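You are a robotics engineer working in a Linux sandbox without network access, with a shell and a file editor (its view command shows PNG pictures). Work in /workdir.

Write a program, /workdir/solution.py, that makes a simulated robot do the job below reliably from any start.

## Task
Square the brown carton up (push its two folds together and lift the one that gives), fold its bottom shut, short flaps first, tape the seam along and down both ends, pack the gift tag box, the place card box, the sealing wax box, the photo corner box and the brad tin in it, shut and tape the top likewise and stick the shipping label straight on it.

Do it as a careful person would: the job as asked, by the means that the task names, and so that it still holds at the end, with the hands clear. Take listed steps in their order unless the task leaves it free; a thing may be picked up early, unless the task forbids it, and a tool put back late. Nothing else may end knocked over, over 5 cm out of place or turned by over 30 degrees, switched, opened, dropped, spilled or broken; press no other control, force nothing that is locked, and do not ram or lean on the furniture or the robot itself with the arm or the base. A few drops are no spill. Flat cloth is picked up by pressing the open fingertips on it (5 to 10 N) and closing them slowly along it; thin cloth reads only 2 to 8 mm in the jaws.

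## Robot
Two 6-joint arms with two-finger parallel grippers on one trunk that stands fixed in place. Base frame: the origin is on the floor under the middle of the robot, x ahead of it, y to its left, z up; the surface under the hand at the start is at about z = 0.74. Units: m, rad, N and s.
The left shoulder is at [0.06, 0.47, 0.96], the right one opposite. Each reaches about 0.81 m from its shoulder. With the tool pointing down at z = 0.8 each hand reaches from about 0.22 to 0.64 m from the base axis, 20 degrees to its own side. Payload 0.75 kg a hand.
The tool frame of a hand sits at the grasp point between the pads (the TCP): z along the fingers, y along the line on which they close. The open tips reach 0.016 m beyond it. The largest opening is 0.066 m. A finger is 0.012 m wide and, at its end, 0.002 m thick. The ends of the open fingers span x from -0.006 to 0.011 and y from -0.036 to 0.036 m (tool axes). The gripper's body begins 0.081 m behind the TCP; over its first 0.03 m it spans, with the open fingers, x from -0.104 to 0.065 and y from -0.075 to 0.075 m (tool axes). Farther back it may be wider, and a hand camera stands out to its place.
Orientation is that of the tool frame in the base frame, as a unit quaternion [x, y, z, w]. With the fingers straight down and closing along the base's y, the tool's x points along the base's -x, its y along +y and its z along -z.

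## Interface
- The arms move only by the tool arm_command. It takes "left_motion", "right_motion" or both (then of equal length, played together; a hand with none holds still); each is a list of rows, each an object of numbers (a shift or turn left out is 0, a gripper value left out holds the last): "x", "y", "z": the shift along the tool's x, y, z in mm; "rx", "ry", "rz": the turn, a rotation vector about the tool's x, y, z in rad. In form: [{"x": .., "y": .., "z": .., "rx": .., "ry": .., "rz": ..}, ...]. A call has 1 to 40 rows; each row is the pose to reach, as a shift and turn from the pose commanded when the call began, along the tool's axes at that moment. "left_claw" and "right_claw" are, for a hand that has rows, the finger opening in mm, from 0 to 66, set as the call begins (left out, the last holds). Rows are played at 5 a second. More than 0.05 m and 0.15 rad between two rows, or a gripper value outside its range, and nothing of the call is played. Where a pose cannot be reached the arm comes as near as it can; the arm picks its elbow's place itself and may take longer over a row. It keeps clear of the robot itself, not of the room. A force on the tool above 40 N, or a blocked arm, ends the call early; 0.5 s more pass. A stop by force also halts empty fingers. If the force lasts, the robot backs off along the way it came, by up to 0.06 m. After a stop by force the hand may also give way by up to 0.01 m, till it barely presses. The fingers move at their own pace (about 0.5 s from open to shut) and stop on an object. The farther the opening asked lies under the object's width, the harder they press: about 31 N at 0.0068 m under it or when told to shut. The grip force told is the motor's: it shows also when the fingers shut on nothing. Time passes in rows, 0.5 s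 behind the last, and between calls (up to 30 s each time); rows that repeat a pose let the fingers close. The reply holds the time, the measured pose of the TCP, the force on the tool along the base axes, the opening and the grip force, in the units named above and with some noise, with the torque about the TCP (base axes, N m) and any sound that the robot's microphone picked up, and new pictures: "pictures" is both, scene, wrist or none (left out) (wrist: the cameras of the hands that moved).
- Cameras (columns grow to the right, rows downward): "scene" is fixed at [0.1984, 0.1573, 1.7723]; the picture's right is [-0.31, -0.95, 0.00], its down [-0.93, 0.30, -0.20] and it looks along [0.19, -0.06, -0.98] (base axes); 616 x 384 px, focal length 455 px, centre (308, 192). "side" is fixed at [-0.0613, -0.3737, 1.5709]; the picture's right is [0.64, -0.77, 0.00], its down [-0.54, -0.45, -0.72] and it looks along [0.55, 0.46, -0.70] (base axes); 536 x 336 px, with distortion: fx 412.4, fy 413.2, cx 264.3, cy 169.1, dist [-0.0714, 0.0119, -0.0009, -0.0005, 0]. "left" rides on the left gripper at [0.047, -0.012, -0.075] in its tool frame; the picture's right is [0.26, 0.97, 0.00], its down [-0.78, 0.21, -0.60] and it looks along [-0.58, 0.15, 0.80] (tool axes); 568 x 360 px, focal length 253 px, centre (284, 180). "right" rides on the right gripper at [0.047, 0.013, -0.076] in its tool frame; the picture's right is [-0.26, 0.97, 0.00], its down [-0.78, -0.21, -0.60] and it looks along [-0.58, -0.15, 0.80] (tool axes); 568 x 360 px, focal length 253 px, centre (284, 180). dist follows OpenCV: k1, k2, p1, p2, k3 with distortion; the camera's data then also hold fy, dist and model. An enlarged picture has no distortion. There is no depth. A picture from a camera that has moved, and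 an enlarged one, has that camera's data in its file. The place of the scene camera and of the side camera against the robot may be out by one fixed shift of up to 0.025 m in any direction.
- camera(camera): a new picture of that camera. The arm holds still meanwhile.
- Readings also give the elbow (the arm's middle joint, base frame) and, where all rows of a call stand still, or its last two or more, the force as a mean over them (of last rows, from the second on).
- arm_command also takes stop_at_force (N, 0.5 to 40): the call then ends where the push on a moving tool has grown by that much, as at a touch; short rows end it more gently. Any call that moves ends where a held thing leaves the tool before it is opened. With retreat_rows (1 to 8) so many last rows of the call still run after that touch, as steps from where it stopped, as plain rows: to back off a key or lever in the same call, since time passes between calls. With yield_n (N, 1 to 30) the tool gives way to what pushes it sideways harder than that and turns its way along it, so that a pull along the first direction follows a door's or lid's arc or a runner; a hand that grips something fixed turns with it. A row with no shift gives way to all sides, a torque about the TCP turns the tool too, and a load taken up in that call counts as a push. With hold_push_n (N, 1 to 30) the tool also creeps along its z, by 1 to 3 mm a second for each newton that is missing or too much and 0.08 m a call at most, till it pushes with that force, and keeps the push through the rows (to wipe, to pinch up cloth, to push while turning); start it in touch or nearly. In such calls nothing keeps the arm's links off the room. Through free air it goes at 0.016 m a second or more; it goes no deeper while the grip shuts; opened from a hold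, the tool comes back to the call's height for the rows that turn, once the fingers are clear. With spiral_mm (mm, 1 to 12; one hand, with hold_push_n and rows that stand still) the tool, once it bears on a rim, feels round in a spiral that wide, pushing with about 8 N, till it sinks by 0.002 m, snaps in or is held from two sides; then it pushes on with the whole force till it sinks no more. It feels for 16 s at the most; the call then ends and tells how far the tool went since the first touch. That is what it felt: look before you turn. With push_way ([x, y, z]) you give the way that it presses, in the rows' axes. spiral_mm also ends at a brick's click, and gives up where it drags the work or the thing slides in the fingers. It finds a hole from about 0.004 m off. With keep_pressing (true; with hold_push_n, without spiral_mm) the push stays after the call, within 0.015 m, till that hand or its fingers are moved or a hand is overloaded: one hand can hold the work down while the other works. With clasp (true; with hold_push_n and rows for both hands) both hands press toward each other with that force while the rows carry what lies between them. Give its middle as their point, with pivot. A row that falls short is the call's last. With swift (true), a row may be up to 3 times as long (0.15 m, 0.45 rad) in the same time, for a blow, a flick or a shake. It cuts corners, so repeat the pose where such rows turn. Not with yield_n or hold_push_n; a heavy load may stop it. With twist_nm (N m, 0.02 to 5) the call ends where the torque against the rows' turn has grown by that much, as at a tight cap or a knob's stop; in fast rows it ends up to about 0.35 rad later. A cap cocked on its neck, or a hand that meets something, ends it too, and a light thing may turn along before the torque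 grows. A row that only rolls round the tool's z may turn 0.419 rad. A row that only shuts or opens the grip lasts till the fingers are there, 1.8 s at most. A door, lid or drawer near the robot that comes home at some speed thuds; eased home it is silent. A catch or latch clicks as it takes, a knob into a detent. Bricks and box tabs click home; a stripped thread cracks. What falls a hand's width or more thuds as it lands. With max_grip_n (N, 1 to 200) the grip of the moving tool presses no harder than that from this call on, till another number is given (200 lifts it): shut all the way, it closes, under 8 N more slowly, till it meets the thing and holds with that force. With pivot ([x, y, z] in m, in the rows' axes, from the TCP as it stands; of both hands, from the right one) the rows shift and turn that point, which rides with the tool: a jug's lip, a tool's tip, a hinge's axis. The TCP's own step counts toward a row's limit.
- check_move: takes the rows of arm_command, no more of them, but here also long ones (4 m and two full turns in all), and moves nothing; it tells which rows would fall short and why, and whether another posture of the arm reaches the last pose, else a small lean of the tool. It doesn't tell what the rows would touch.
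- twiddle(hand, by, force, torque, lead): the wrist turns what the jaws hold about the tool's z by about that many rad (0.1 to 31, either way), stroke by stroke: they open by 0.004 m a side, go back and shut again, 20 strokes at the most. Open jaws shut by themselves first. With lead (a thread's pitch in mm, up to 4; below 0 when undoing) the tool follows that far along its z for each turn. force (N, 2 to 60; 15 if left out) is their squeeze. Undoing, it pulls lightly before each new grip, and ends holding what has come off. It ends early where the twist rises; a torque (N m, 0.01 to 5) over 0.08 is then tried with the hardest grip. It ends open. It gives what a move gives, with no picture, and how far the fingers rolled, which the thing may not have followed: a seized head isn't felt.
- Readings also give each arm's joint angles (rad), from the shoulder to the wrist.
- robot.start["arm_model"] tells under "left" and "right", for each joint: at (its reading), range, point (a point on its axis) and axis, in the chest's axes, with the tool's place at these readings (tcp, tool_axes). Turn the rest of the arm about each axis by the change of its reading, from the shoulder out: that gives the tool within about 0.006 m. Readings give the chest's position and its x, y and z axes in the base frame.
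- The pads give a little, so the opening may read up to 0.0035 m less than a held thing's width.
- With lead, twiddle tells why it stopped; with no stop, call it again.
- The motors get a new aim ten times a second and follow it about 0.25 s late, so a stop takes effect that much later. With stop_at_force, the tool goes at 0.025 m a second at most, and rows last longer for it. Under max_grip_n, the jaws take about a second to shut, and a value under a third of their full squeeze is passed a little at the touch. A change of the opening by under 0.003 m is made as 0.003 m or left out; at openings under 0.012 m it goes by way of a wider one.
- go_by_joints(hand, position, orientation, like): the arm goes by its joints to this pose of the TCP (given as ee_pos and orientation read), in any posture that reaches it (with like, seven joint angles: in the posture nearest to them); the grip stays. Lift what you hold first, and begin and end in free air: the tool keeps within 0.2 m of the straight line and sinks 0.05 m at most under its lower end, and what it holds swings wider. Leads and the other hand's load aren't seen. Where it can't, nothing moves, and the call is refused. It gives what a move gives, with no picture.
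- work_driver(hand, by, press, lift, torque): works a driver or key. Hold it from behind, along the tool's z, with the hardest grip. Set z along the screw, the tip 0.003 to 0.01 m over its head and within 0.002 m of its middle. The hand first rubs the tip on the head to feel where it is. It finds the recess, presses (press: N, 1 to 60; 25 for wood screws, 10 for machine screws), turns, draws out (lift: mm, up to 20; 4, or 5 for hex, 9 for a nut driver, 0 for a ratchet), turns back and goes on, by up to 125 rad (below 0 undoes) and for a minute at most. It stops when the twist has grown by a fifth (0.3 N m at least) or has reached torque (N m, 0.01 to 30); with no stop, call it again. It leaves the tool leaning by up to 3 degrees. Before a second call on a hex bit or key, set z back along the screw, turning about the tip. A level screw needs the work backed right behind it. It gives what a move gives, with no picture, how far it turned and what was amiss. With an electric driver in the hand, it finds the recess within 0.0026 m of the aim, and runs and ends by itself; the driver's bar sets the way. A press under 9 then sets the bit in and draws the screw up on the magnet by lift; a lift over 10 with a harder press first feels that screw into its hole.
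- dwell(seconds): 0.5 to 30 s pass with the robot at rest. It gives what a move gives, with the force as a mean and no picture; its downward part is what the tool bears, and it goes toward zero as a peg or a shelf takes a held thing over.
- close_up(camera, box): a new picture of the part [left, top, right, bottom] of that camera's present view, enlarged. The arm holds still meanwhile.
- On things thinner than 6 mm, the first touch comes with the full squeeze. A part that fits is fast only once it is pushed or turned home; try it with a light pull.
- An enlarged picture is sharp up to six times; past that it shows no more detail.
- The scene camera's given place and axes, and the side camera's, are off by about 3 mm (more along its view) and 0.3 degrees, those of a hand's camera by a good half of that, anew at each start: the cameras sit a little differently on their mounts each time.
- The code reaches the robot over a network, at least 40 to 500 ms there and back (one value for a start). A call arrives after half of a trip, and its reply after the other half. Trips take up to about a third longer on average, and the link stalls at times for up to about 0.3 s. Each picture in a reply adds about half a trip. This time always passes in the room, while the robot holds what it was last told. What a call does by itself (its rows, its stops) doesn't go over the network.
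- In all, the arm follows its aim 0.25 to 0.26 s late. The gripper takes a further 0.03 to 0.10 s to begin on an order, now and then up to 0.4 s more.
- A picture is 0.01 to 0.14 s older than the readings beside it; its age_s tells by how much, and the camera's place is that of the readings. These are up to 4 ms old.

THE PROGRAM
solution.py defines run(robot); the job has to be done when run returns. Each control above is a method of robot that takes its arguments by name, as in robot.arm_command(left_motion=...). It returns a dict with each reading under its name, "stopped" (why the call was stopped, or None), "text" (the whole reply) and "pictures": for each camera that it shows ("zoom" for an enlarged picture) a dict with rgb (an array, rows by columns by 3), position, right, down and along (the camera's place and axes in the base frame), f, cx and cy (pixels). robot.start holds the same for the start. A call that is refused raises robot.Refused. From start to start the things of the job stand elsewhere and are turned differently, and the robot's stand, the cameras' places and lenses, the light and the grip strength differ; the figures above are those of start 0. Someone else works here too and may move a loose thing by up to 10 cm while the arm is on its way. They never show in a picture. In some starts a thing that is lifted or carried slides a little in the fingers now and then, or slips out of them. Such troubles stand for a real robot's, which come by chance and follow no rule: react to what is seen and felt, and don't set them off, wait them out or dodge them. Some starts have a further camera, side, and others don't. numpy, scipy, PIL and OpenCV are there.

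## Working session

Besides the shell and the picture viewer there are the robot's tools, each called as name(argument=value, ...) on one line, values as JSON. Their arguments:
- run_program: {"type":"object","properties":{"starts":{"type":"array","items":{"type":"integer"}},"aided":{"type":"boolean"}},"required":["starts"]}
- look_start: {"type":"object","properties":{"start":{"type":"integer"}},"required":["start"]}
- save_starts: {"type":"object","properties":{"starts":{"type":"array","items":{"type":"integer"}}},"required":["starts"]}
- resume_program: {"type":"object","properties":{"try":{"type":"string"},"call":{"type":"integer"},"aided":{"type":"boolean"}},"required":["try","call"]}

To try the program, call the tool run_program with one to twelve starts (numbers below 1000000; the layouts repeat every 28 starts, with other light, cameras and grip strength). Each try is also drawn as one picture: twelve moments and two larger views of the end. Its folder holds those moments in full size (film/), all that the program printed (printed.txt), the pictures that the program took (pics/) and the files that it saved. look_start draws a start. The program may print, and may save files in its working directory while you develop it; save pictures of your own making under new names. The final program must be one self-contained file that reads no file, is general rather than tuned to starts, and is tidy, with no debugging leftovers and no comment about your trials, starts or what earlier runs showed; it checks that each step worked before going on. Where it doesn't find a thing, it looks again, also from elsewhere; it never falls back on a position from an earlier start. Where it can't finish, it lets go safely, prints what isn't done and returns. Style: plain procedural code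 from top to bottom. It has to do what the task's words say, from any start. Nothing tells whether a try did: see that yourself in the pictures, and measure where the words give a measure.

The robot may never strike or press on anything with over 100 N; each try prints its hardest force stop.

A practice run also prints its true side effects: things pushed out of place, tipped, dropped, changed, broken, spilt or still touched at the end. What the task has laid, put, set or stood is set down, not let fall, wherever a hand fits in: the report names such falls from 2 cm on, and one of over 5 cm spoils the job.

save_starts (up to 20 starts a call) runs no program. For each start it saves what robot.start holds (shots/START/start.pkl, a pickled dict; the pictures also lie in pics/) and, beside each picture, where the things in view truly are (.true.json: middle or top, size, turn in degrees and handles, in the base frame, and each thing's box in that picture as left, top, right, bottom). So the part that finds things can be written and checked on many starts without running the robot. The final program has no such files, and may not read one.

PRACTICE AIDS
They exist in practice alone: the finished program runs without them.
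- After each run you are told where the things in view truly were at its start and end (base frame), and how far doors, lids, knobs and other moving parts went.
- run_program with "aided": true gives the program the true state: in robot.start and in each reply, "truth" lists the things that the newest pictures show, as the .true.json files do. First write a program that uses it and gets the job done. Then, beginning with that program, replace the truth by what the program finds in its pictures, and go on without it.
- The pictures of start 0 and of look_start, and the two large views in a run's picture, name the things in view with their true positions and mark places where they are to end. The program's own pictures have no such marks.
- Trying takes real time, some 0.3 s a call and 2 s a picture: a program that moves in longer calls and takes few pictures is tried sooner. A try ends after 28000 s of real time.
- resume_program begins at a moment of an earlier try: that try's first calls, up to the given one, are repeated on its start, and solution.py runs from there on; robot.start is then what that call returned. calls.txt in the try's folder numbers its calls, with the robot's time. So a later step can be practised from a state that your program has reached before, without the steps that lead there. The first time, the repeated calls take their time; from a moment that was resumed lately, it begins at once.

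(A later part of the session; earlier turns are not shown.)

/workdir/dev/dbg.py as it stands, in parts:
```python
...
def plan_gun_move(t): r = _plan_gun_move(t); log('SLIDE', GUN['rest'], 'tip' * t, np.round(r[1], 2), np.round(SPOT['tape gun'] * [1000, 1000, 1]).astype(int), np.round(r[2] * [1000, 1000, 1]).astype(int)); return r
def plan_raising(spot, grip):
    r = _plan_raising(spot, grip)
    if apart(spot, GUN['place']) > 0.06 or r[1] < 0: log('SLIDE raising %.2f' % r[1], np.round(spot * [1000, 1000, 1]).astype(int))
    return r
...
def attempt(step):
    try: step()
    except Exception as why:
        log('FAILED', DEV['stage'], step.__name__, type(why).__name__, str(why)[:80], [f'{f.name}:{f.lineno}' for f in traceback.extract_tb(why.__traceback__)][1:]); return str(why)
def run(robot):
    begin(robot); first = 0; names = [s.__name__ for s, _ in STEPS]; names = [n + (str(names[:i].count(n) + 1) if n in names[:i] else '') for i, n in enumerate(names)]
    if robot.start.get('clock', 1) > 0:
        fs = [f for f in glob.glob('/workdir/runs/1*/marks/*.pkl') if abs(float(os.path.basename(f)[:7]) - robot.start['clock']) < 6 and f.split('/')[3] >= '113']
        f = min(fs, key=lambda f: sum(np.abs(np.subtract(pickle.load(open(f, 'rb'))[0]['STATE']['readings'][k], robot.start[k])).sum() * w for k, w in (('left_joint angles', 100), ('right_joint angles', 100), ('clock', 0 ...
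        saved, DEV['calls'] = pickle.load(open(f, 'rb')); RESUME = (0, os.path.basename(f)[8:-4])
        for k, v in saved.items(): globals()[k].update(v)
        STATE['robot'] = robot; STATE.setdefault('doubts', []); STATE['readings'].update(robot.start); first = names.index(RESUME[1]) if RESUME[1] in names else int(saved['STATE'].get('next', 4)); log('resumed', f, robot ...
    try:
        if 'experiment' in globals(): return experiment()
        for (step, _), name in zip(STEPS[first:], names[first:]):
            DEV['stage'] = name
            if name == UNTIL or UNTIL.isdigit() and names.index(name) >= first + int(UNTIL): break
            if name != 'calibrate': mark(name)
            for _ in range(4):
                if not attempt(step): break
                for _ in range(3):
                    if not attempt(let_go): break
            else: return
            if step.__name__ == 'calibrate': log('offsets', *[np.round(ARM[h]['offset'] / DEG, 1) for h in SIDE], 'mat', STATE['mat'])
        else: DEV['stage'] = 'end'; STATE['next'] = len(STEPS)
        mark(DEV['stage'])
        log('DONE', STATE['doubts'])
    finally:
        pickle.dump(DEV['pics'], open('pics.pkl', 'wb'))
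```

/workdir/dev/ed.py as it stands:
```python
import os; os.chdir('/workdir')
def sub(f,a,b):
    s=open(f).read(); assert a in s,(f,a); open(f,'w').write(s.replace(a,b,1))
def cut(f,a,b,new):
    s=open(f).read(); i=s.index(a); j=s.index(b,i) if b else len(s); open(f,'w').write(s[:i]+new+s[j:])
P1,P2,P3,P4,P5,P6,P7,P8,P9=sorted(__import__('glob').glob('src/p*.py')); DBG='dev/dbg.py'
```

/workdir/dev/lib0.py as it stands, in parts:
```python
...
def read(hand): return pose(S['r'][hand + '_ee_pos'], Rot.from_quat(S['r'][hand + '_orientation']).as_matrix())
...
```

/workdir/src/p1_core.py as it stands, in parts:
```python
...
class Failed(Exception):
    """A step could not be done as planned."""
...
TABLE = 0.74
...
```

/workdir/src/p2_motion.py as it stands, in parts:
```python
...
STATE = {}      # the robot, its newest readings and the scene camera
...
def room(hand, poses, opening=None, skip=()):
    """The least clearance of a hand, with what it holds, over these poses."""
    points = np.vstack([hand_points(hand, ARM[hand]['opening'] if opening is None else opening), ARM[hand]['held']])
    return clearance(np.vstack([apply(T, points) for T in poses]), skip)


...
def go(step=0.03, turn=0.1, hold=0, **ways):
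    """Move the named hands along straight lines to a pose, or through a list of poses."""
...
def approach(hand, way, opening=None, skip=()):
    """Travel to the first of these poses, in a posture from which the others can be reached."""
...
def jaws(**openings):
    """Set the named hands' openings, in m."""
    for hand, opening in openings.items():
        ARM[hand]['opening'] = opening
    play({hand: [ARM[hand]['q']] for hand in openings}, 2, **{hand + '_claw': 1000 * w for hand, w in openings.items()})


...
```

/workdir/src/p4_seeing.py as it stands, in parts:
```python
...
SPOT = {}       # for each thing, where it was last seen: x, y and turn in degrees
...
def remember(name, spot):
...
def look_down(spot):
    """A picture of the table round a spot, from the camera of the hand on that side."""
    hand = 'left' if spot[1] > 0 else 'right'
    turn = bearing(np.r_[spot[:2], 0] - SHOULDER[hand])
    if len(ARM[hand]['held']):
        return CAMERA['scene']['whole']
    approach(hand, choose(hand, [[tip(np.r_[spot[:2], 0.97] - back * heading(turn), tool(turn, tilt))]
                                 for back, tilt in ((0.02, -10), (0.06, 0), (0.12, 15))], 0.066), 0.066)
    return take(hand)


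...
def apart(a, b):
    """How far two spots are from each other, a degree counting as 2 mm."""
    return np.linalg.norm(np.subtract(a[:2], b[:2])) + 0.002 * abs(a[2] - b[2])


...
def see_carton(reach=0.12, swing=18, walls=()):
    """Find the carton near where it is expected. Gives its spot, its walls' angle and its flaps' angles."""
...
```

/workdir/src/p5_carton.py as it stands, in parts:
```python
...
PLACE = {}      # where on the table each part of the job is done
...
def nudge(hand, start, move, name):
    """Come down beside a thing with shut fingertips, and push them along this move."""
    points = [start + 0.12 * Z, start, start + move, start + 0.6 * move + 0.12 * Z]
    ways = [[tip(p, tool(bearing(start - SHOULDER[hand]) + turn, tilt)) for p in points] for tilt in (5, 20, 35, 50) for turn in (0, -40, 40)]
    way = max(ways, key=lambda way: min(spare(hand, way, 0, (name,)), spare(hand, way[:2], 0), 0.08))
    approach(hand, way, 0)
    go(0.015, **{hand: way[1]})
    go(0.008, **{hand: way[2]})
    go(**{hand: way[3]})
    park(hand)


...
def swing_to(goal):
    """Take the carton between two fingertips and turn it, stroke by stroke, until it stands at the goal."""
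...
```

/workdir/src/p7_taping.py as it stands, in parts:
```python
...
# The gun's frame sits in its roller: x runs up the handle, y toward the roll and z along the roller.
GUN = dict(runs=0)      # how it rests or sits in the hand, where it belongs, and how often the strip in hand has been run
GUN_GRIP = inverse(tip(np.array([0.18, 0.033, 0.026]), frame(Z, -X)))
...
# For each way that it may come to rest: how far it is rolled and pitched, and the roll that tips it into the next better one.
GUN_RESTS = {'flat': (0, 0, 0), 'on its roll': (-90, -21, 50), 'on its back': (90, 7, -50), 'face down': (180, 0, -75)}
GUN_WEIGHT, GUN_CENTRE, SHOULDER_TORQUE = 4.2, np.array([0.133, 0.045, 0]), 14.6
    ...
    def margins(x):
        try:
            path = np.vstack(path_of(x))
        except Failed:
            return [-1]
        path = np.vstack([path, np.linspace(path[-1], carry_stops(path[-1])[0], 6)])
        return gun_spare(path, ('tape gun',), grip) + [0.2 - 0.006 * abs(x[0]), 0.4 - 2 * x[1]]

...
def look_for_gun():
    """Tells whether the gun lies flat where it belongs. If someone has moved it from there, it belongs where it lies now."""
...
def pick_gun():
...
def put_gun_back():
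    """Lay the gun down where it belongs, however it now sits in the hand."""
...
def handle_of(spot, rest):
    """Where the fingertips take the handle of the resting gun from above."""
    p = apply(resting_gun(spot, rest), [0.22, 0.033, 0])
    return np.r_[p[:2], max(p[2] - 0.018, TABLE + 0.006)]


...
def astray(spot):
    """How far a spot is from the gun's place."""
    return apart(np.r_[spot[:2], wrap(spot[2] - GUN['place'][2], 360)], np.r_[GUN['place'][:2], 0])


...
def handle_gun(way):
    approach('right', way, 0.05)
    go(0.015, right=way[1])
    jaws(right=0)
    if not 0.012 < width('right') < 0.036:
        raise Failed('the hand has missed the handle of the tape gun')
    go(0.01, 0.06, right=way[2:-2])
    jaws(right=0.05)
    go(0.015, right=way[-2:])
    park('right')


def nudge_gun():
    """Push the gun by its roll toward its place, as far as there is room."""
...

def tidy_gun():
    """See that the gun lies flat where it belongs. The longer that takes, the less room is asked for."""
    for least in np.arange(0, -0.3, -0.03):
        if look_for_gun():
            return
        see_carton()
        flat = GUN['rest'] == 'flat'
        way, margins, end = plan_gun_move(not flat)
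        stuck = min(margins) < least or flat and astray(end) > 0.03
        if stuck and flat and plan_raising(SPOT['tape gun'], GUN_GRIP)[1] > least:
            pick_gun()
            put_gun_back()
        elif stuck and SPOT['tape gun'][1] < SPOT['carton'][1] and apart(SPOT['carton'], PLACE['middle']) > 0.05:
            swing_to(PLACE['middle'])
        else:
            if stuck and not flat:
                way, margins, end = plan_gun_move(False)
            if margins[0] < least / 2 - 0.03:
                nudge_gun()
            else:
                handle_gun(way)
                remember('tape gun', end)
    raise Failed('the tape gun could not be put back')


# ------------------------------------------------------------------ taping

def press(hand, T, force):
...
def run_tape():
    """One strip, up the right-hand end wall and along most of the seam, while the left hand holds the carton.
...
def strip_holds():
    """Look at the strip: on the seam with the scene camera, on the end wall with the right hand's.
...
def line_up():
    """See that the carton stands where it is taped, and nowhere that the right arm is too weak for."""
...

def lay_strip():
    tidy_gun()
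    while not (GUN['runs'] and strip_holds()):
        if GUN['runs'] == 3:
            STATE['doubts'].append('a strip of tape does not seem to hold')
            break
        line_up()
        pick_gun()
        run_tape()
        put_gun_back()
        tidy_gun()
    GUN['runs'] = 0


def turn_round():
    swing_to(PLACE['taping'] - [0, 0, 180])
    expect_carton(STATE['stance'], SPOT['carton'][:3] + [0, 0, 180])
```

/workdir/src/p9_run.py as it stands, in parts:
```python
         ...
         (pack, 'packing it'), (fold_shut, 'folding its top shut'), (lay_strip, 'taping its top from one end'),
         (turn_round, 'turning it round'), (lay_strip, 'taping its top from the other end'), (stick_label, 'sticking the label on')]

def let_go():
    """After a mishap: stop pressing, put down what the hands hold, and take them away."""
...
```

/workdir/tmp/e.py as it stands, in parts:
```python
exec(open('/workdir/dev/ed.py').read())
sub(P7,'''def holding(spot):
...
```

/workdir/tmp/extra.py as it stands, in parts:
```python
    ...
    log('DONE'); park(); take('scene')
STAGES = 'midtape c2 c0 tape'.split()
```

```bash
cd /workdir && grep "DROP\|fit_gun\|heard" runs/138_start56/log.txt | head -11 | cut -c1-100
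```

```text
 401 DROP midtape [ 567 -186 1171]
 402 heard: thud
 409 fit_gun [11] flat 1468 [ 782 -223 -184]
 409 fit_gun [11] on its roll 309 [ 691 -247 -169]
 409 fit_gun [11] on its back 89 [ 701 -268 -164]
 409 fit_gun [11] face down 833 [ 783 -224 -148]
 409 fit_gun [12] flat 7342 [ 783 -222 -240]
 409 fit_gun [12] on its roll 1811 [ 772 -243 -191]
 409 fit_gun [12] on its back 3030 [ 790 -230 -142]
 409 fit_gun [12] face down 4192 [ 783 -222 -147]
 417 fit_gun [16] flat 1468 [ 782 -223 -184]
```

View /workdir/runs/138_start56/film.png

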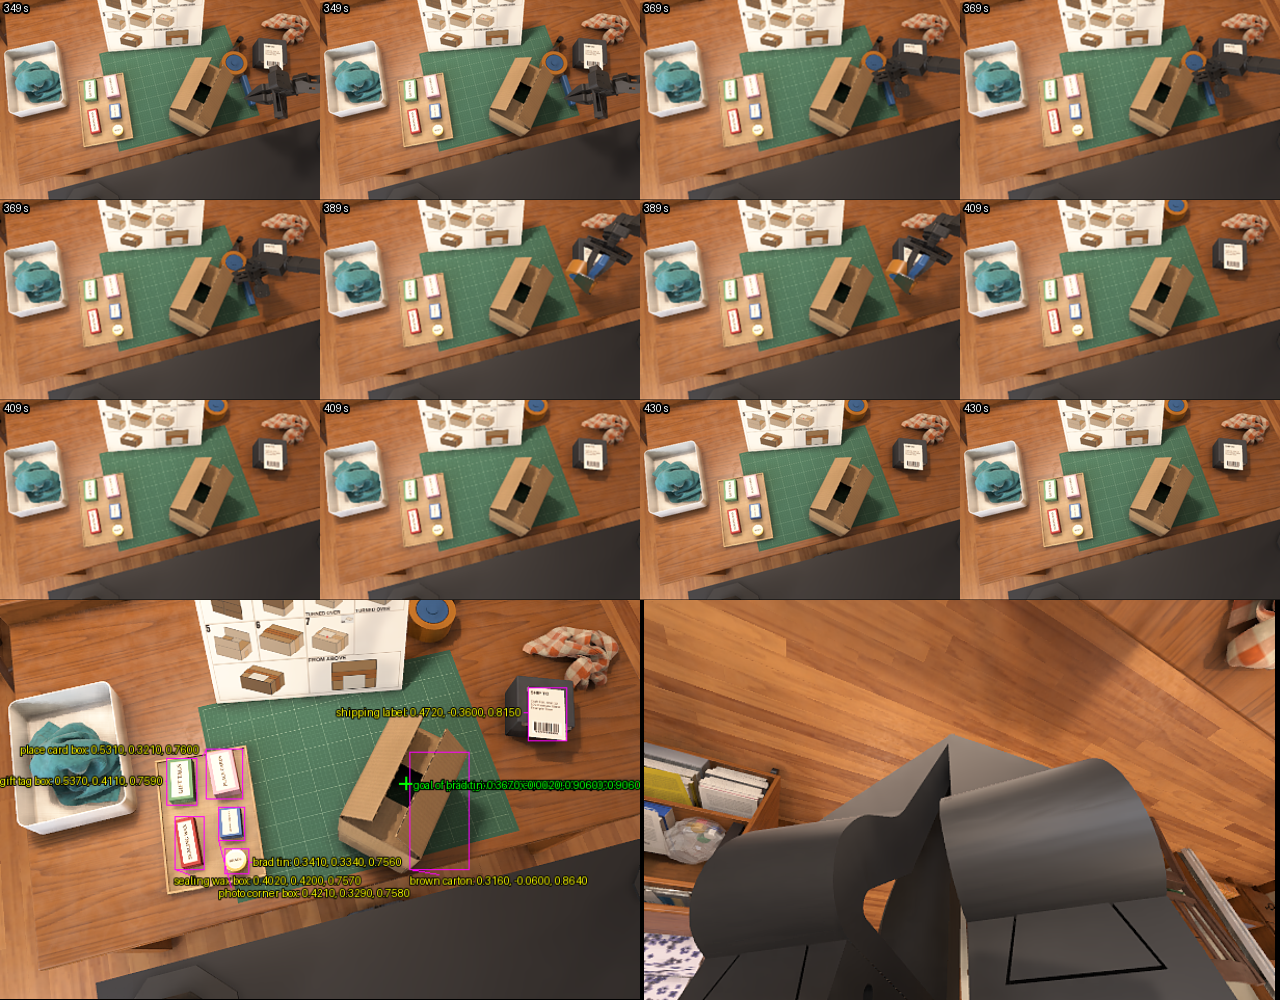

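```bash
cd /workdir && cat > tmp/e1.py <<'EOF'
exec(open('/workdir/dev/ed.py').read())
sub(P4, "((0.02, -10), (0.06, 0), (0.12, 15))]", "((0.02, -10), (0.06, 0), (0.12, 15), (0.22, 35))]")
sub('tmp/extra.py', "STAGES = 'midtape c2 c0 tape'", "STAGES = 'c2 c0 away tape'")
EOF
python3 tmp/e1.py && ./mk
```

```text
(no output)
```

resume_program(try="128_start56", call=188, aided=true)

```text
start 56: the program ran to its end; ended at 567 s after 96 calls; force stops 3, the hardest at 61 N; side effects: none; picture: runs/139_start56/film.png
truly, at the start (base frame, m): gift tag box middle [0.537, 0.411, 0.759], turned -97.0 degrees; brown carton inside top [0.349, 0.089, 0.818], turned -76.0 degrees; place card box middle [0.531, 0.321, 0.76], turned -91.0 degrees; sealing wax box middle [0.402, 0.42, 0.757], turned -91.0 degrees; photo corner box middle [0.421, 0.329, 0.758], turned -97.0 degrees; brad tin middle [0.341, 0.334, 0.756], turned -94.0 degrees; shipping label middle [0.472, -0.36, 0.815], turned -111.0 degrees; order tray middle [0.449, 0.372, 0.745], turned -94.0 degrees; brown carton back bottom flap middle [0.344, -0.067, 0.751], turned to 0.0 degrees (shut 90.0, open 0.0); brown carton front bottom flap middle [0.306, 0.078, 0.742], turned to 0.0 degrees (shut 90.0, open 0.0); brown carton back wall middle [0.427, -0.046, 0.751], turned to 178.0 degrees (shut 90.0, open 0.0); brown carton left bottom flap middle [0.301, 0.113, 0.748], turned to 0.0 degrees (shut 90.0, open 0.0); brown carton left wall middle [0.381, 0.134, 0.748], turned to 2.0 degrees (shut 90.0, open 0.0); brown carton back top flap middle [0.511, -0.024, 0.751], turned to 0.0 degrees (shut 90.0, open 0.0); brown carton front top flap middle [0.474, 0.121, 0.742], turned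 to 0.0 degrees (shut 90.0, open 0.0); blue tape gun middle [0.456, -0.211, 0.769], turned -1.0 degrees
truly, at the end (base frame, m): brown carton middle [0.294, 0.153, 0.864], turned -86.0 degrees; gift tag box middle [0.537, 0.411, 0.759], turned -97.0 degrees; brown carton inside top [0.37, 0.159, 0.906], turned -86.0 degrees; place card box middle [0.531, 0.321, 0.76], turned -91.0 degrees; sealing wax box middle [0.402, 0.42, 0.757], turned -91.0 degrees; photo corner box middle [0.421, 0.329, 0.758], turned -97.0 degrees; brad tin middle [0.341, 0.334, 0.756], turned -94.0 degrees; shipping label middle [0.472, -0.36, 0.815], turned -111.0 degrees
truly, parts that move: brown carton back bottom flap turns from 90 (shut) to 0 (open) degrees: 0 at the start, 0 to 46.1 on the way, 45.9 at the end; brown carton front bottom flap turns from 90 (shut) to 0 (open) degrees: 0 at the start, 0 to 46.1 on the way, 45.9 at the end; brown carton back wall turns from 90 (shut) to 0 (open) degrees: 178 at the start, 92.6 to 178 on the way, 92.6 at the end; brown carton left bottom flap turns from 90 (shut) to 0 (open) degrees: 0 at the start, 0 to 94.8 on the way, 94.8 at the end; brown carton left wall turns from 90 (shut) to 0 (open) degrees: 2 at the start, 2 to 87.4 on the way, 87.4 at the end; brown carton back top flap turns from 90 (shut) to 0 (open) degrees: 0 at the start, 0 to 0 on the way, 0 at the end; brown carton front top flap turns from 90 (shut) to 0 (open) degrees: 0 at the start, 0 to 1.1 on the way, 1.1 at the end; brown carton right bottom flap turns from 90 (shut) to 0 (open) degrees: 96.3 at the start, 96.3 to 96.3 on the way, 96.3 at the end
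FAILED drop tidy_gun Failed stopped in row 8 (right hand): the force on the tool passed its limit at 54 N (t ['tidy_gun:1986', 'nudge_gun:1964', 'nudge:2472', 'nudge:1202', 'go:445', 'play:2449', 'play:403', 'carry_on:416']
FAILED drop tidy_gun Failed stopped in row 8 (right hand): the force on the tool passed its limit at 61 N (t ['tidy_gun:1986', 'nudge_gun:1964', 'nudge:2472', 'nudge:1202', 'go:445', 'play:2449', 'play:403', 'carry_on:416']
FAILED drop tidy_gun Failed stopped in row 8 (right hand): the force on the tool passed its limit at 47 N (t ['tidy_gun:1986', 'nudge_gun:1964', 'nudge:2472', 'nudge:1202', 'go:445', 'play:2449', 'play:403', 'carry_on:416']
```

```bash
cd /workdir && ./lq 139_start56 | grep -v "^[0-9]* \[" | cut -c1-130 | awk 'NR<=44'
```

```text
 391 DROP c2 [ 493 -216 1148]
 394 heard: thud
 417 SLIDE on its roll tip [-0.22 -0.17 1.37] [ 492 -264 122] [ 464 -205 0]
 467 SLIDE on its roll tip [-0.26 -0.09 1.74] [ 493 -265 121] [ 452 -259 142]
 467 SLIDE on its roll [-0.22 0.08 2.28] [ 493 -265 121] [ 543 -225 104]
 467 NUDGE tape gun [ 432 -308 775] [98 70 0]
 483 STOP arm_command stopped in row 8 (right hand): the force on the tool passed its limit at 54 l [ 260 702 1020] F[-3 -3 -4] r 
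 484 FAILED drop tidy_gun Failed stopped in row 8 (right hand): the force on the tool passed its limit at 54 N (t ['tidy_gun:1986'
 506 SLIDE on its roll tip [-0.25 -0.09 1.68] [ 494 -265 122] [ 445 -244 148]
 506 SLIDE on its roll [-0.21 0.07 2.25] [ 494 -265 122] [ 538 -221 107]
 506 NUDGE tape gun [ 433 -309 775] [97 71 0]
 522 STOP arm_command stopped in row 8 (right hand): the force on the tool passed its limit at 61 l [ 259 699 1009] F[-2 -3 -2] r 
 523 FAILED drop tidy_gun Failed stopped in row 8 (right hand): the force on the tool passed its limit at 61 N (t ['tidy_gun:1986'
 544 SLIDE on its roll tip [-0.22 -0.22 1.47] [ 493 -263 122] [ 478 -182 -3]
 544 SLIDE on its roll [-0.22 0.06 2.24] [ 493 -263 122] [ 536 -220 108]
 544 NUDGE tape gun [ 433 -307 775] [97 70 0]
 561 STOP arm_command stopped in row 8 (right hand): the force on the tool passed its limit at 47 l [ 260 699 1009] F[1 0 0] r [ 4
 562 FAILED drop tidy_gun Failed stopped in row 8 (right hand): the force on the tool passed its limit at 47 N (t ['tidy_gun:1986'
```

View /workdir/runs/139_start56/film.png

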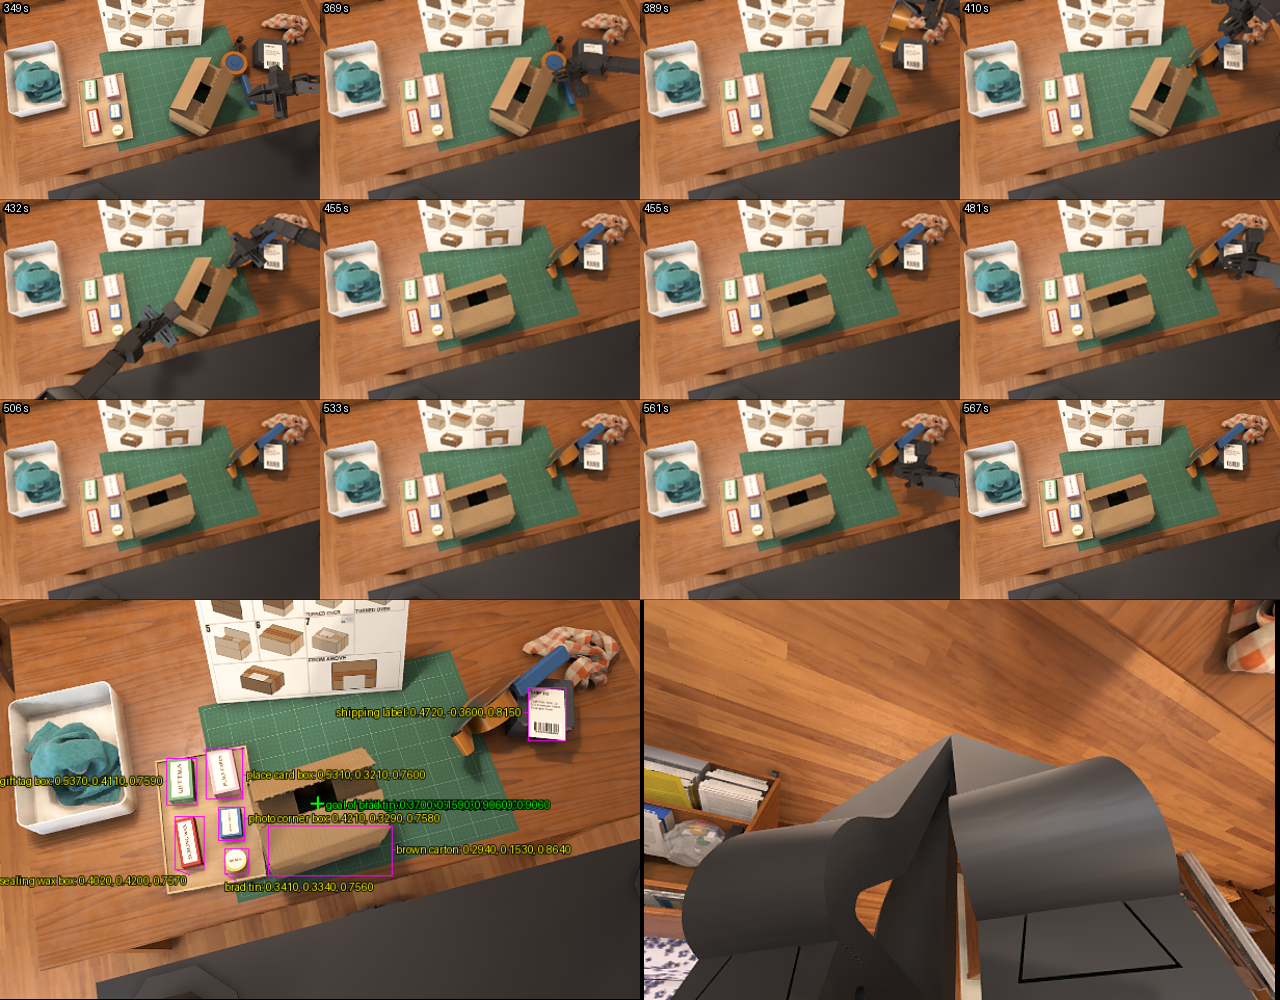

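```bash
cd /workdir && cat > tmp/e1.py <<'EOF'
exec(open('/workdir/dev/ed.py').read())
sub(P7, """GUN_RESTS = {'flat': (0, 0, 0), 'on its roll': (-90, -21, 50), 'on its back': (90, 7, -50), 'face down': (180, 0, -75)}""",
"""GUN_RESTS = {'flat': (0, 0, 0), 'on its roll': (-90, -21, 50), 'on its roll and the feeder': (-90, 3, 50),
             'on its back': (90, 7, -50), 'face down': (180, 0, -75)}""")
sub(P7, "max(p[2] - 0.018, TABLE + 0.006)", "max(p[2] - 0.011, TABLE + 0.006)")
sub(P7, "    go(0.015, right=way[1])\n    jaws(right=0)\n    if not 0.012", "    go(0.008, right=way[1])\n    jaws(right=0)\n    if not 0.012")
sub(P5, """    approach(hand, way, 0)
    go(0.015, **{hand: way[1]})
    go(0.008, **{hand: way[2]})
    go(**{hand: way[3]})
""", """    if room(hand, way[1:2], 0) < -0.002:
        raise Failed(f'there is no room for a hand beside the {name}')
    approach(hand, way, 0)
    go(0.008, **{hand: way[1:3]})
    go(**{hand: way[3]})
""")
sub(P7, """            if margins[0] < least / 2 - 0.03:
                nudge_gun()
            else:
                handle_gun(way)
                remember('tape gun', end)
""", """            if margins[0] > least / 2 - 0.03:
                handle_gun(way)
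                remember('tape gun', end)
            elif attempt(nudge_gun):
                let_go()
""")
EOF
python3 tmp/e1.py && ./mk; sed -i 's/if ($0 ~ \/ flat \/)/if ($0 ~ \/ flat \/)/' lq
```

```text
(no output)
```

resume_program(try="128_start56", call=188, aided=true)

```text
start 56: the program ran to its end; ended at 1448 s after 505 calls; force stops 0; side effects: none; picture: runs/140_start56/film.png
truly, at the start (base frame, m): gift tag box middle [0.537, 0.411, 0.759], turned -97.0 degrees; brown carton inside top [0.349, 0.089, 0.818], turned -76.0 degrees; place card box middle [0.531, 0.321, 0.76], turned -91.0 degrees; sealing wax box middle [0.402, 0.42, 0.757], turned -91.0 degrees; photo corner box middle [0.421, 0.329, 0.758], turned -97.0 degrees; brad tin middle [0.341, 0.334, 0.756], turned -94.0 degrees; shipping label middle [0.472, -0.36, 0.815], turned -111.0 degrees; order tray middle [0.449, 0.372, 0.745], turned -94.0 degrees; brown carton back bottom flap middle [0.344, -0.067, 0.751], turned to 0.0 degrees (shut 90.0, open 0.0); brown carton front bottom flap middle [0.306, 0.078, 0.742], turned to 0.0 degrees (shut 90.0, open 0.0); brown carton back wall middle [0.427, -0.046, 0.751], turned to 178.0 degrees (shut 90.0, open 0.0); brown carton left bottom flap middle [0.301, 0.113, 0.748], turned to 0.0 degrees (shut 90.0, open 0.0); brown carton left wall middle [0.381, 0.134, 0.748], turned to 2.0 degrees (shut 90.0, open 0.0); brown carton back top flap middle [0.511, -0.024, 0.751], turned to 0.0 degrees (shut 90.0, open 0.0); brown carton front top flap middle [0.474, 0.121, 0.742], turned to 0.0 degrees (shut 90.0, open 0.0); blue tape gun middle [0.456, -0.211, 0.769], turned -1.0 degrees
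truly, at the end (base frame, m): brown carton middle [0.305, 0.154, 0.864], turned -86.0 degrees; gift tag box middle [0.537, 0.412, 0.759], turned -97.0 degrees; brown carton inside top [0.381, 0.159, 0.906], turned -86.0 degrees; place card box middle [0.53, 0.323, 0.76], turned -91.0 degrees; sealing wax box middle [0.402, 0.422, 0.757], turned -91.0 degrees; photo corner box middle [0.421, 0.33, 0.758], turned -97.0 degrees; brad tin middle [0.341, 0.336, 0.756], turned -94.0 degrees; shipping label middle [0.459, -0.359, 0.814], turned -110.0 degrees
truly, parts that move: brown carton back bottom flap turns from 90 (shut) to 0 (open) degrees: 0 at the start, 0 to 46.1 on the way, 45.7 at the end; brown carton front bottom flap turns from 90 (shut) to 0 (open) degrees: 0 at the start, 0 to 46.1 on the way, 45.8 at the end; brown carton back wall turns from 90 (shut) to 0 (open) degrees: 178 at the start, 92.6 to 178 on the way, 92.6 at the end; brown carton left bottom flap turns from 90 (shut) to 0 (open) degrees: 0 at the start, 0 to 94.8 on the way, 94.8 at the end; brown carton left wall turns from 90 (shut) to 0 (open) degrees: 2 at the start, 2 to 87.4 on the way, 87.4 at the end; brown carton back top flap turns from 90 (shut) to 0 (open) degrees: 0 at the start, 0 to 1.1 on the way, 0.9 at the end; brown carton front top flap turns from 90 (shut) to 0 (open) degrees: 0 at the start, 0 to 1.1 on the way, 1 at the end; brown carton right bottom flap turns from 90 (shut) to 0 (open) degrees: 96.3 at the start, 96.1 to 96.3 on the way, 96.1 at the end
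gun Failed there is no room for a hand beside the tape gun ['nudge_gun:1966', 'nudge:2474', 'nudge:1202']
FAILED drop nudge_gun Failed there is no room for a hand beside the tape gun ['nudge_gun:1966', 'nudge:2474', 'nudge:1202']
FAILED drop nudge_gun Failed there is no room for a hand beside the tape gun ['nudge_gun:1966', 'nudge:2474', 'nudge:1202']
FAILED drop nudge_gun Failed there is no room for a hand beside the tape gun ['nudge_gun:1966', 'nudge:2474', 'nudge:1202']
FAILED drop nudge_gun Failed there is no room for a hand beside the tape gun ['nudge_gun:1966', 'nudge:2474', 'nudge:1202']
FAILED drop nudge_gun Failed there is no room for a hand beside the tape gun ['nudge_gun:1966', 'nudge:2474', 'nudge:1202']
FAILED drop nudge_gun Failed there is no room for a hand beside the tape gun ['nudge_gun:1966', 'nudge:2474', 'nudge:1202']
FAILED drop nudge_gun Failed there is no room for a hand beside the tape gun ['nudge_gun:1966', 'nudge:2474', 'nudge:1202']
FAILED drop nudge_gun Failed there is no room for a hand beside the tape gun ['nudge_gun:1966', 'nudge:2474', 'nudge:1202']
FAILED drop tidy_gun Failed the tape gun could not be put back ['tidy_gun:1992']
FAILED drop nudge_gun Failed there is no room for a hand beside the tape gun ['nudge_gun:1966', 'nudge:2474', 'nudge:1202']
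FAILED drop nudge_gun Failed there is no room for a hand beside the tape gun ['nudge_gun:1966', 'nudge:2474', 'nudge:1202']
FAILED drop nudge_gun Failed there is no room for a hand beside the tape gun ['nudge_gun:1966', 'nudge:2474', 'nudge:1202']
FAILED drop nudge_gun Failed there is no room for a hand beside the tape gun ['nudge_gun:1966', 'nudge:2474', 'nudge:1202']
FAILED drop nudge_gun Failed there is no room for a hand beside the tape gun ['nudge_gun:1966', 'nudge:2474', 'nudge:1202']
FAILED drop nudge_gun Failed there is no room for a hand beside the tape gun ['nudge_gun:1966', 'nudge:2474', 'nudge:1202']
FAILED drop nudge_gun Failed there is no room for a hand beside the tape gun ['nudge_gun:1966', 'nudge:2474', 'nudge:1202']
FAILED drop nudge_gun Failed there is no room for a hand beside the tape gun ['nudge_gun:1966', 'nudge:2474', 'nudge:1202']
FAILED drop nudge_gun Failed there is no room for a hand beside the tape gun ['nudge_gun:1966', 'nudge:2474', 'nudge:1202']
FAILED drop nudge_gun Failed there is no room for a hand beside the tape gun ['nudge_gun:1966', 'nudge:2474', 'nudge:1202']
FAILED drop tidy_gun Failed the tape gun could not be put back ['tidy_gun:1992']
```

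```bash
cd /workdir && ./lq 140_start56 | grep -v "^[0-9]* \[" | cut -c1-120 | awk 'NR<=44'
```

```text
 417 DROP c2 [ 493 -216 1149]
 420 heard: thud
 443 SLIDE on its roll and the feeder tip [-0.01 0.01 3.06] [ 517 -255 112] [ 661 -378 36]
 494 SLIDE on its roll and the feeder tip [-0.01 0.01 3.05] [ 517 -255 112] [ 660 -384 36]
 526 SLIDE flat [0.01 0.22 2.76] [ 648 -375 31] [ 634 -478 10]
 526 SLIDE raising 0.05 [ 648 -375 31]
 601 TIDY [0.462, -0.212, 0.769] -6.0
 719 DROP c0 [ 422 -181 1154]
 720 heard: thud
 742 SLIDE face down tip [-0.61 0.26 1.56] [ 668 -173 -53] [ 487 -203 -8]
 790 SLIDE face down tip [-0.61 0.25 1.56] [ 668 -173 -53] [ 487 -204 -2]
 790 SLIDE face down [-0.61 0.21 1.56] [ 668 -173 -53] [ 487 -204 -2]
 790 NUDGE tape gun [ 738 -200 775] [-112 42 0]
 790 FAILED drop nudge_gun Failed there is no room for a hand beside the tape gun ['nudge_gun:1966', 'nudge:2474', 'nudg
 812 SLIDE face down tip [-0.6 0.26 1.56] [ 668 -172 -52] [ 487 -204 -2]
 812 SLIDE face down [-0.6 0.21 1.56] [ 668 -172 -52] [ 487 -204 -2]
 812 NUDGE tape gun [ 738 -198 775] [-113 41 0]
 812 FAILED drop nudge_gun Failed there is no room for a hand beside the tape gun ['nudge_gun:1966', 'nudge:2474', 'nudg
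 836 SLIDE face down tip [-0.6 0.26 1.56] [ 668 -172 -52] [ 487 -204 -2]
 836 SLIDE face down [-0.6 0.21 1.56] [ 668 -172 -52] [ 487 -204 -2]
 836 NUDGE tape gun [ 738 -198 775] [-113 41 0]
 836 FAILED drop nudge_gun Failed there is no room for a hand beside the tape gun ['nudge_gun:1966', 'nudge:2474', 'nudg
 858 SLIDE face down tip [-0.6 0.26 1.56] [ 668 -172 -52] [ 487 -204 -2]
 858 SLIDE face down [-0.6 0.21 1.56] [ 668 -172 -52] [ 487 -204 -2]
 858 NUDGE tape gun [ 738 -198 775] [-113 41 0]
 858 FAILED drop nudge_gun Failed there is no room for a hand beside the tape gun ['nudge_gun:1966', 'nudge:2474', 'nudg
 880 SLIDE face down tip [-0.6 0.26 1.56] [ 668 -172 -52] [ 487 -204 -2]
 880 SLIDE face down [-0.6 0.21 1.56] [ 668 -172 -52] [ 487 -204 -2]
 880 NUDGE tape gun [ 738 -198 775] [-113 41 0]
 880 FAILED drop nudge_gun Failed there is no room for a hand beside the tape gun ['nudge_gun:1966', 'nudge:2474', 'nudg
 902 SLIDE face down tip [-0.6 0.25 1.56] [ 667 -172 -53] [ 487 -204 -2]
 902 SLIDE face down [-0.6 0.21 1.56] [ 667 -172 -53] [ 487 -204 -2]
 902 NUDGE tape gun [ 738 -198 775] [-113 41 0]
 902 FAILED drop nudge_gun Failed there is no room for a hand beside the tape gun ['nudge_gun:1966', 'nudge:2474', 'nudg
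 926 SLIDE face down tip [-0.6 0.26 1.56] [ 668 -172 -52] [ 487 -204 -2]
 926 SLIDE face down [-0.6 0.21 1.56] [ 668 -172 -52] [ 487 -204 -2]
 926 NUDGE tape gun [ 738 -198 775] [-113 41 0]
 926 FAILED drop nudge_gun Failed there is no room for a hand beside the tape gun ['nudge_gun:1966', 'nudge:2474', 'nudg
 949 SLIDE face down tip [-0.6 0.26 1.56] [ 668 -172 -52] [ 487 -204 -2]
 949 SLIDE face down [-0.6 0.21 1.56] [ 668 -172 -52] [ 487 -204 -2]
 949 NUDGE tape gun [ 738 -198 775] [-113 41 0]
 949 FAILED drop nudge_gun Failed there is no room for a hand beside the tape gun ['nudge_gun:1966', 'nudge:2474', 'nudg
 973 SLIDE face down tip [-0.6 0.26 1.56] [ 668 -172 -52] [ 487 -204 -2]
 973 SLIDE face down [-0.6 0.21 1.56] [ 668 -172 -52] [ 487 -204 -2]
```

```bash
cd /workdir && cat > tmp/e1.py <<'EOF'
exec(open('/workdir/dev/ed.py').read())
cut(P7, 'def tidy_gun():', '# ------------------------------------------------------------------ taping', '''def tidy_gun():
    """See that the gun lies flat where it belongs. The more tries that takes, the less room is asked for."""
    while not look_for_gun():
        if GUN['tries'] == 12:
            raise Failed('the tape gun could not be put back')
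        least, flat = -0.03 * GUN['tries'], GUN['rest'] == 'flat'
        GUN['tries'] += 1
        see_carton()
        way, margins, end = plan_gun_move(not flat)
        stuck = min(margins) < least or flat and astray(end) > 0.03
        if stuck and flat and plan_raising(SPOT['tape gun'], GUN_GRIP)[1] > least:
            pick_gun()
            put_gun_back()
        elif stuck and SPOT['tape gun'][1] < SPOT['carton'][1] and apart(SPOT['carton'], PLACE['middle']) > 0.07:
            swing_to(PLACE['middle'])
        else:
            if stuck and not flat:
                way, margins, end = plan_gun_move(False)
            if margins[0] < least / 2 - 0.03:
                nudge_gun()
            else:
                handle_gun(way)
                remember('tape gun', end)
    GUN['tries'] = 0


''')
sub(P7, "GUN = dict(runs=0)      # how it rests or sits in the hand, where it belongs, and how often the strip in hand has been run",
 "GUN = dict(runs=0, tries=0)     # how it rests or sits in the hand, where it belongs, and how often the strip in hand has been run")
cut(P7, 'def lay_strip():', 'def turn_round', '''def lay_strip():
    while not (GUN['runs'] and strip_holds()):
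        if GUN['runs'] == 3:
            STATE['doubts'].append('a strip of tape does not seem to hold')
            break
        tidy_gun()
        line_up()
        pick_gun()
        run_tape()
        put_gun_back()
    GUN['runs'] = 0
    for _ in range(3):
        if not attempt(tidy_gun):
            break
        let_go()


''')
sub(P9, "(stick_label, 'sticking the label on')]", "(stick_label, 'sticking the label on'),\n         (tidy_gun, 'putting the tape gun back')]")
sub(DBG, "STATE['robot'] = robot; STATE.setdefault('doubts', [])", "STATE['robot'] = robot; GUN.setdefault('tries', 0); STATE.setdefault('doubts', [])")
EOF
python3 tmp/e1.py && mv tmp/extra.py tmp/extra_gun.py && cat src/p6_flaps.py | head -90; ./sm 128 | grep -A12 "start67\|start70\|start63" | cut -c1-190 | head -60
```

```text
# ------------------------------------------------------------------ folding the flaps

def on_top(spot, along, across, up):
    """A point given along and across the carton, and by its height over the shut flaps."""
    return at(spot, along, across, STANCES[STATE['stance']][1] + 0.0495 + up)


def drag_way(path):
    """The left hand pinches the near long flap, takes the carton along the path and leaves it."""
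    way = [tip(on_top(spot, 0.02, -0.075, 0.045), tool(spot[2] + 180, 45)) for spot in path]
    return [shifted(way[0], 0.07 * Z)] + way + [shifted(way[-1], 0.07 * Z)]


def drag_to(goal):
    for _ in range(5):
        if apart(SPOT['carton'], goal) < 0.018:
            return
        way = drag_way(floor_path(goal))
        approach('left', way, 0.04)
        if not still_there():
            continue
        go(0.015, left=way[1])
        settle('left')
        jaws(left=0)
        go(0.01, 0.05, left=way[2:-1])
        settle('left')
        jaws(left=0.03)
        go(0.02, left=way[-1])
        expect_carton(STATE['stance'], goal)
        park('left')
        see_carton()
    raise Failed('the carton could not be moved to where it is taped')


def crease_ways(spot, hand):
    """Ways for a hand to fold its short flap in with one finger, until both fingers stand astride the end wall."""
    arc = np.arange(0, 131, 10) * DEG
    inner = [(0.16, 0.11), (0.135, 0.04), *zip(0.11 - 0.042 * np.sin(arc) + 0.008 * np.cos(arc), 0.042 * np.cos(arc)),
             (0.075, -0.029), (0.075, 0.11)]
    return [[tip(on_top(spot, SIDE[hand] * (along + 0.033), 0.01 + 0.001 * tilt, up), tool(spot[2] - 90, tilt))
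             for along, up in inner] for tilt in (10, 18, 25)]


def fold_short_flaps():
    """Fold both short flaps in and crease them against the end walls, so that they stay down."""
    ways = come_to_carton(lambda spot: {hand: choose(hand, crease_ways(spot, hand), 0.066, ('carton',)) for hand in SIDE}, 0.066)
    go(0.02, **{hand: way[1] for hand, way in ways.items()})
    go(0.009, **{hand: way[2:-1] for hand, way in ways.items()})
    settle(*SIDE)
    jaws(left=0.016, right=0.016)
    jaws(left=0.011, right=0.011)
    jaws(left=0.066, right=0.066)
    go(0.02, **{hand: way[-1] for hand, way in ways.items()})
    expect_carton(STATE['stance'], SPOT['carton'], SPOT['carton'][4:] * [1, 0, 1, 0] + [0, 90, 0, 90])


def long_flap_ways(spot, hand, angles):
    """Ways for a fingertip to take a long flap, the left hand's the far one, through these angles."""
    side, arc = SIDE[hand], np.array(angles) * DEG
    outer = [(0.12, 0.1), (0.1, 0.058), *zip(0.075 - 0.058 * np.sin(arc) + 0.004 * np.cos(arc), 0.058 * np.cos(arc) + 0.004 * np.sin(arc))]
    return [[tip(on_top(spot, 0, side * across, up), tool(spot[2] + turn + 90 * side, 48)) for across, up in outer] for turn in (25, 35, 45)]


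def fold_long_flaps():
    """Fold both long flaps down together. Tells whether they went all the way."""
    ways = come_to_carton(lambda spot: {hand: choose(hand, long_flap_ways(spot, hand, range(0, 96, 5)), 0, ('carton',), 0.05)
                                        for hand in SIDE}, 0)
    go(0.02, **{hand: way[1] for hand, way in ways.items()})
    go(0.01, **{hand: way[2:] for hand, way in ways.items()})
    short = max(gap(actual(hand), aim(hand))[0] for hand in SIDE)
    go(0.02, **{hand: way[-3:5:-2] + way[:1] for hand, way in ways.items()})
    expect_carton(STATE['stance'], SPOT['carton'], [45, 90, 45, 90])
    park()
    return short < 0.014 and see_carton()[[4, 6]].min() > 28


def fold_shut():
    plan_taping()
    drag_to(PLACE['taping'])
    for _ in range(3):
        fold_short_flaps()
        park()
        see_carton()
        if fold_long_flaps():
            return
    raise Failed('the flaps do not go down')
128_start63 0 154 41 116 140 47 139 100 174 90 143 90 141 111 -> end
   square_up@50: 109 STOP in row 2 (left hand): the force on the tool passed its limit at 40  l [395 184 754] F[ 4 -1  1] r [ 376 -197  750] F[-2 -1  1]
   square_up@50: 111 FAILED square_up square_up Failed in row 2 (left hand): the force on the tool passed its limit at 40 N (th ['square_up:1347', 'open_out:1308', 'withdraw:1296', 'go:44
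   square_up@50: 138 STOP in row 2 (left hand): the force on the tool passed its limit at 40  l [390 188 753] F[ 3 -2  1] r [ 373 -191  748] F[-1 -1  0]
   square_up@50: 140 FAILED square_up square_up Failed in row 2 (left hand): the force on the tool passed its limit at 40 N (th ['square_up:1347', 'open_out:1308', 'withdraw:1296', 'go:44
   end@890: 1557 DONE []
128_start66 0 66 37 90 273 39 175 92 152 86 122 59 -> lay_strip4
   lay_strip4@794: 1313 STOP in row 3 (right hand): the force on the tool passed its limit at 40 l [430   0 847] F[1 0 3] r [ 684 -173  858] F[-2 -1 -2]
   lay_strip4@794: 1314 FAILED lay_strip4 lay_strip Failed in row 3 (right hand): the force on the tool passed its limit at 40 N (t ['lay_strip:1873', 'run_tape:1819', 'roll:1798', 'go:445'
   lay_strip4@794: 1315 STOP in row 3 (right hand): the force on the tool passed its limit at 40 l [430   0 847] F[-1  1  1] r [ 684 -179  853] F[-2 -1  1]
   lay_strip4@794: 1316 FAILED lay_strip4 let_go Failed in row 3 (right hand): the force on the tool passed its limit at 40 N (t ['let_go:2149', 'rise:1179', 'go:445', 'play:2232', 'play:40
   lay_strip4@794: 1317 STOP in row 3 (right hand): the force on the tool passed its limit at 40 l [430   0 847] F[0 1 0] r [ 683 -184  850] F[0 0 0]
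   lay_strip4@794: 1318 FAILED lay_strip4 let_go Failed in row 3 (right hand): the force on the tool passed its limit at 40 N (t ['let_go:2149', 'rise:1179', 'go:445', 'play:2232', 'play:40
--
128_start67 0 -> square_up
   square_up@49: 118 STOP in row 22 (left hand): the force on the tool passed its limit at 40 l [382 189 744] F[1 2 2] r [376 -59 894] F[2 0 4]
   square_up@49: 119 FAILED square_up square_up Failed in row 22 (left hand): the force on the tool passed its limit at 40 N (t ['square_up:1347', 'open_out:1327', 'go:445', 'play:2232', 
   square_up@49: 154 STOP in row 2 (right hand): the force on the tool passed its limit at 40 l [412  93 764] F[ 3 -4  3] r [425 -41 785] F[-1  1  0]
   square_up@49: 155 FAILED square_up square_up Failed in row 2 (right hand): the force on the tool passed its limit at 40 N (t ['square_up:1345', 'slide_flat:1233', 'go:445', 'play:2232'
   square_up@49: 183 STOP in row 2 (right hand): the force on the tool passed its limit at 50 l [408  60 770] F[-3  2  1] r [425 -73 789] F[-3 -2  1]
   square_up@49: 185 FAILED square_up square_up Failed in row 2 (right hand): the force on the tool passed its limit at 50 N (t ['square_up:1345', 'slide_flat:1233', 'go:445', 'play:2232'
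   square_up@49: 210 STOP in row 2 (right hand): the force on the tool passed its limit at 48 l [409  60 768] F[0 0 2] r [425 -72 788] F[2 2 1]
   square_up@49: 212 FAILED square_up square_up Failed in row 2 (right hand): the force on the tool passed its limit at 48 N (t ['square_up:1345', 'slide_flat:1233', 'go:445', 'play:2232'
128_start70 0 84 68 -> fold_shut
   stand_on_top@97: 168 FAILED stand_on_top stand_on_top Failed something is in the way beside the carton ['stand_on_top:1404', 'turn_over:1373']
   fold_shut@132: 324 FAILED fold_shut fold_shut Failed the carton could not be moved to where it is taped ['fold_shut:1543', 'drag_to:1496']
   fold_shut@132: 486 FAILED fold_shut fold_shut Failed the carton could not be moved to where it is taped ['fold_shut:1543', 'drag_to:1496']
   fold_shut@132: 612 FAILED fold_shut fold_shut Failed the carton could not be moved to where it is taped ['fold_shut:1543', 'drag_to:1496']
   fold_shut@132: 743 FAILED fold_shut fold_shut Failed the carton could not be moved to where it is taped ['fold_shut:1543', 'drag_to:1496']
128_start71 0 52 35 84 119 59 123 95 -> pack
   lay_strip2@259: 432 grip 68 F34 seat [-11.1   0.   10.2  13.8] w21.6 roller [-162  225  -89]
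   lay_strip2@259: 438 grip 70 F32 seat [-10.4   0.   14.2  15.4] w21.6 roller [-370   95  106]
   lay_strip2@259: 459 grip 73 F33 seat [-13.9   0.   17.7  13.7] w21.6 roller [-152   10   -8]
   lay_strip2@259: 475 grip 75 F33 seat [-9.2 -0.  13.4 15.6] w21.6 roller [-109  -13   40]
   lay_strip2@259: 491 grip 77 F34 seat [-9.1 -0.  13.2 15.2] w21.6 roller [-67  -1  64]
   lay_strip2@259: 507 grip 79 F33 seat [-8.6  0.  12.6 15.4] w21.6 roller [-81 132 116]
```

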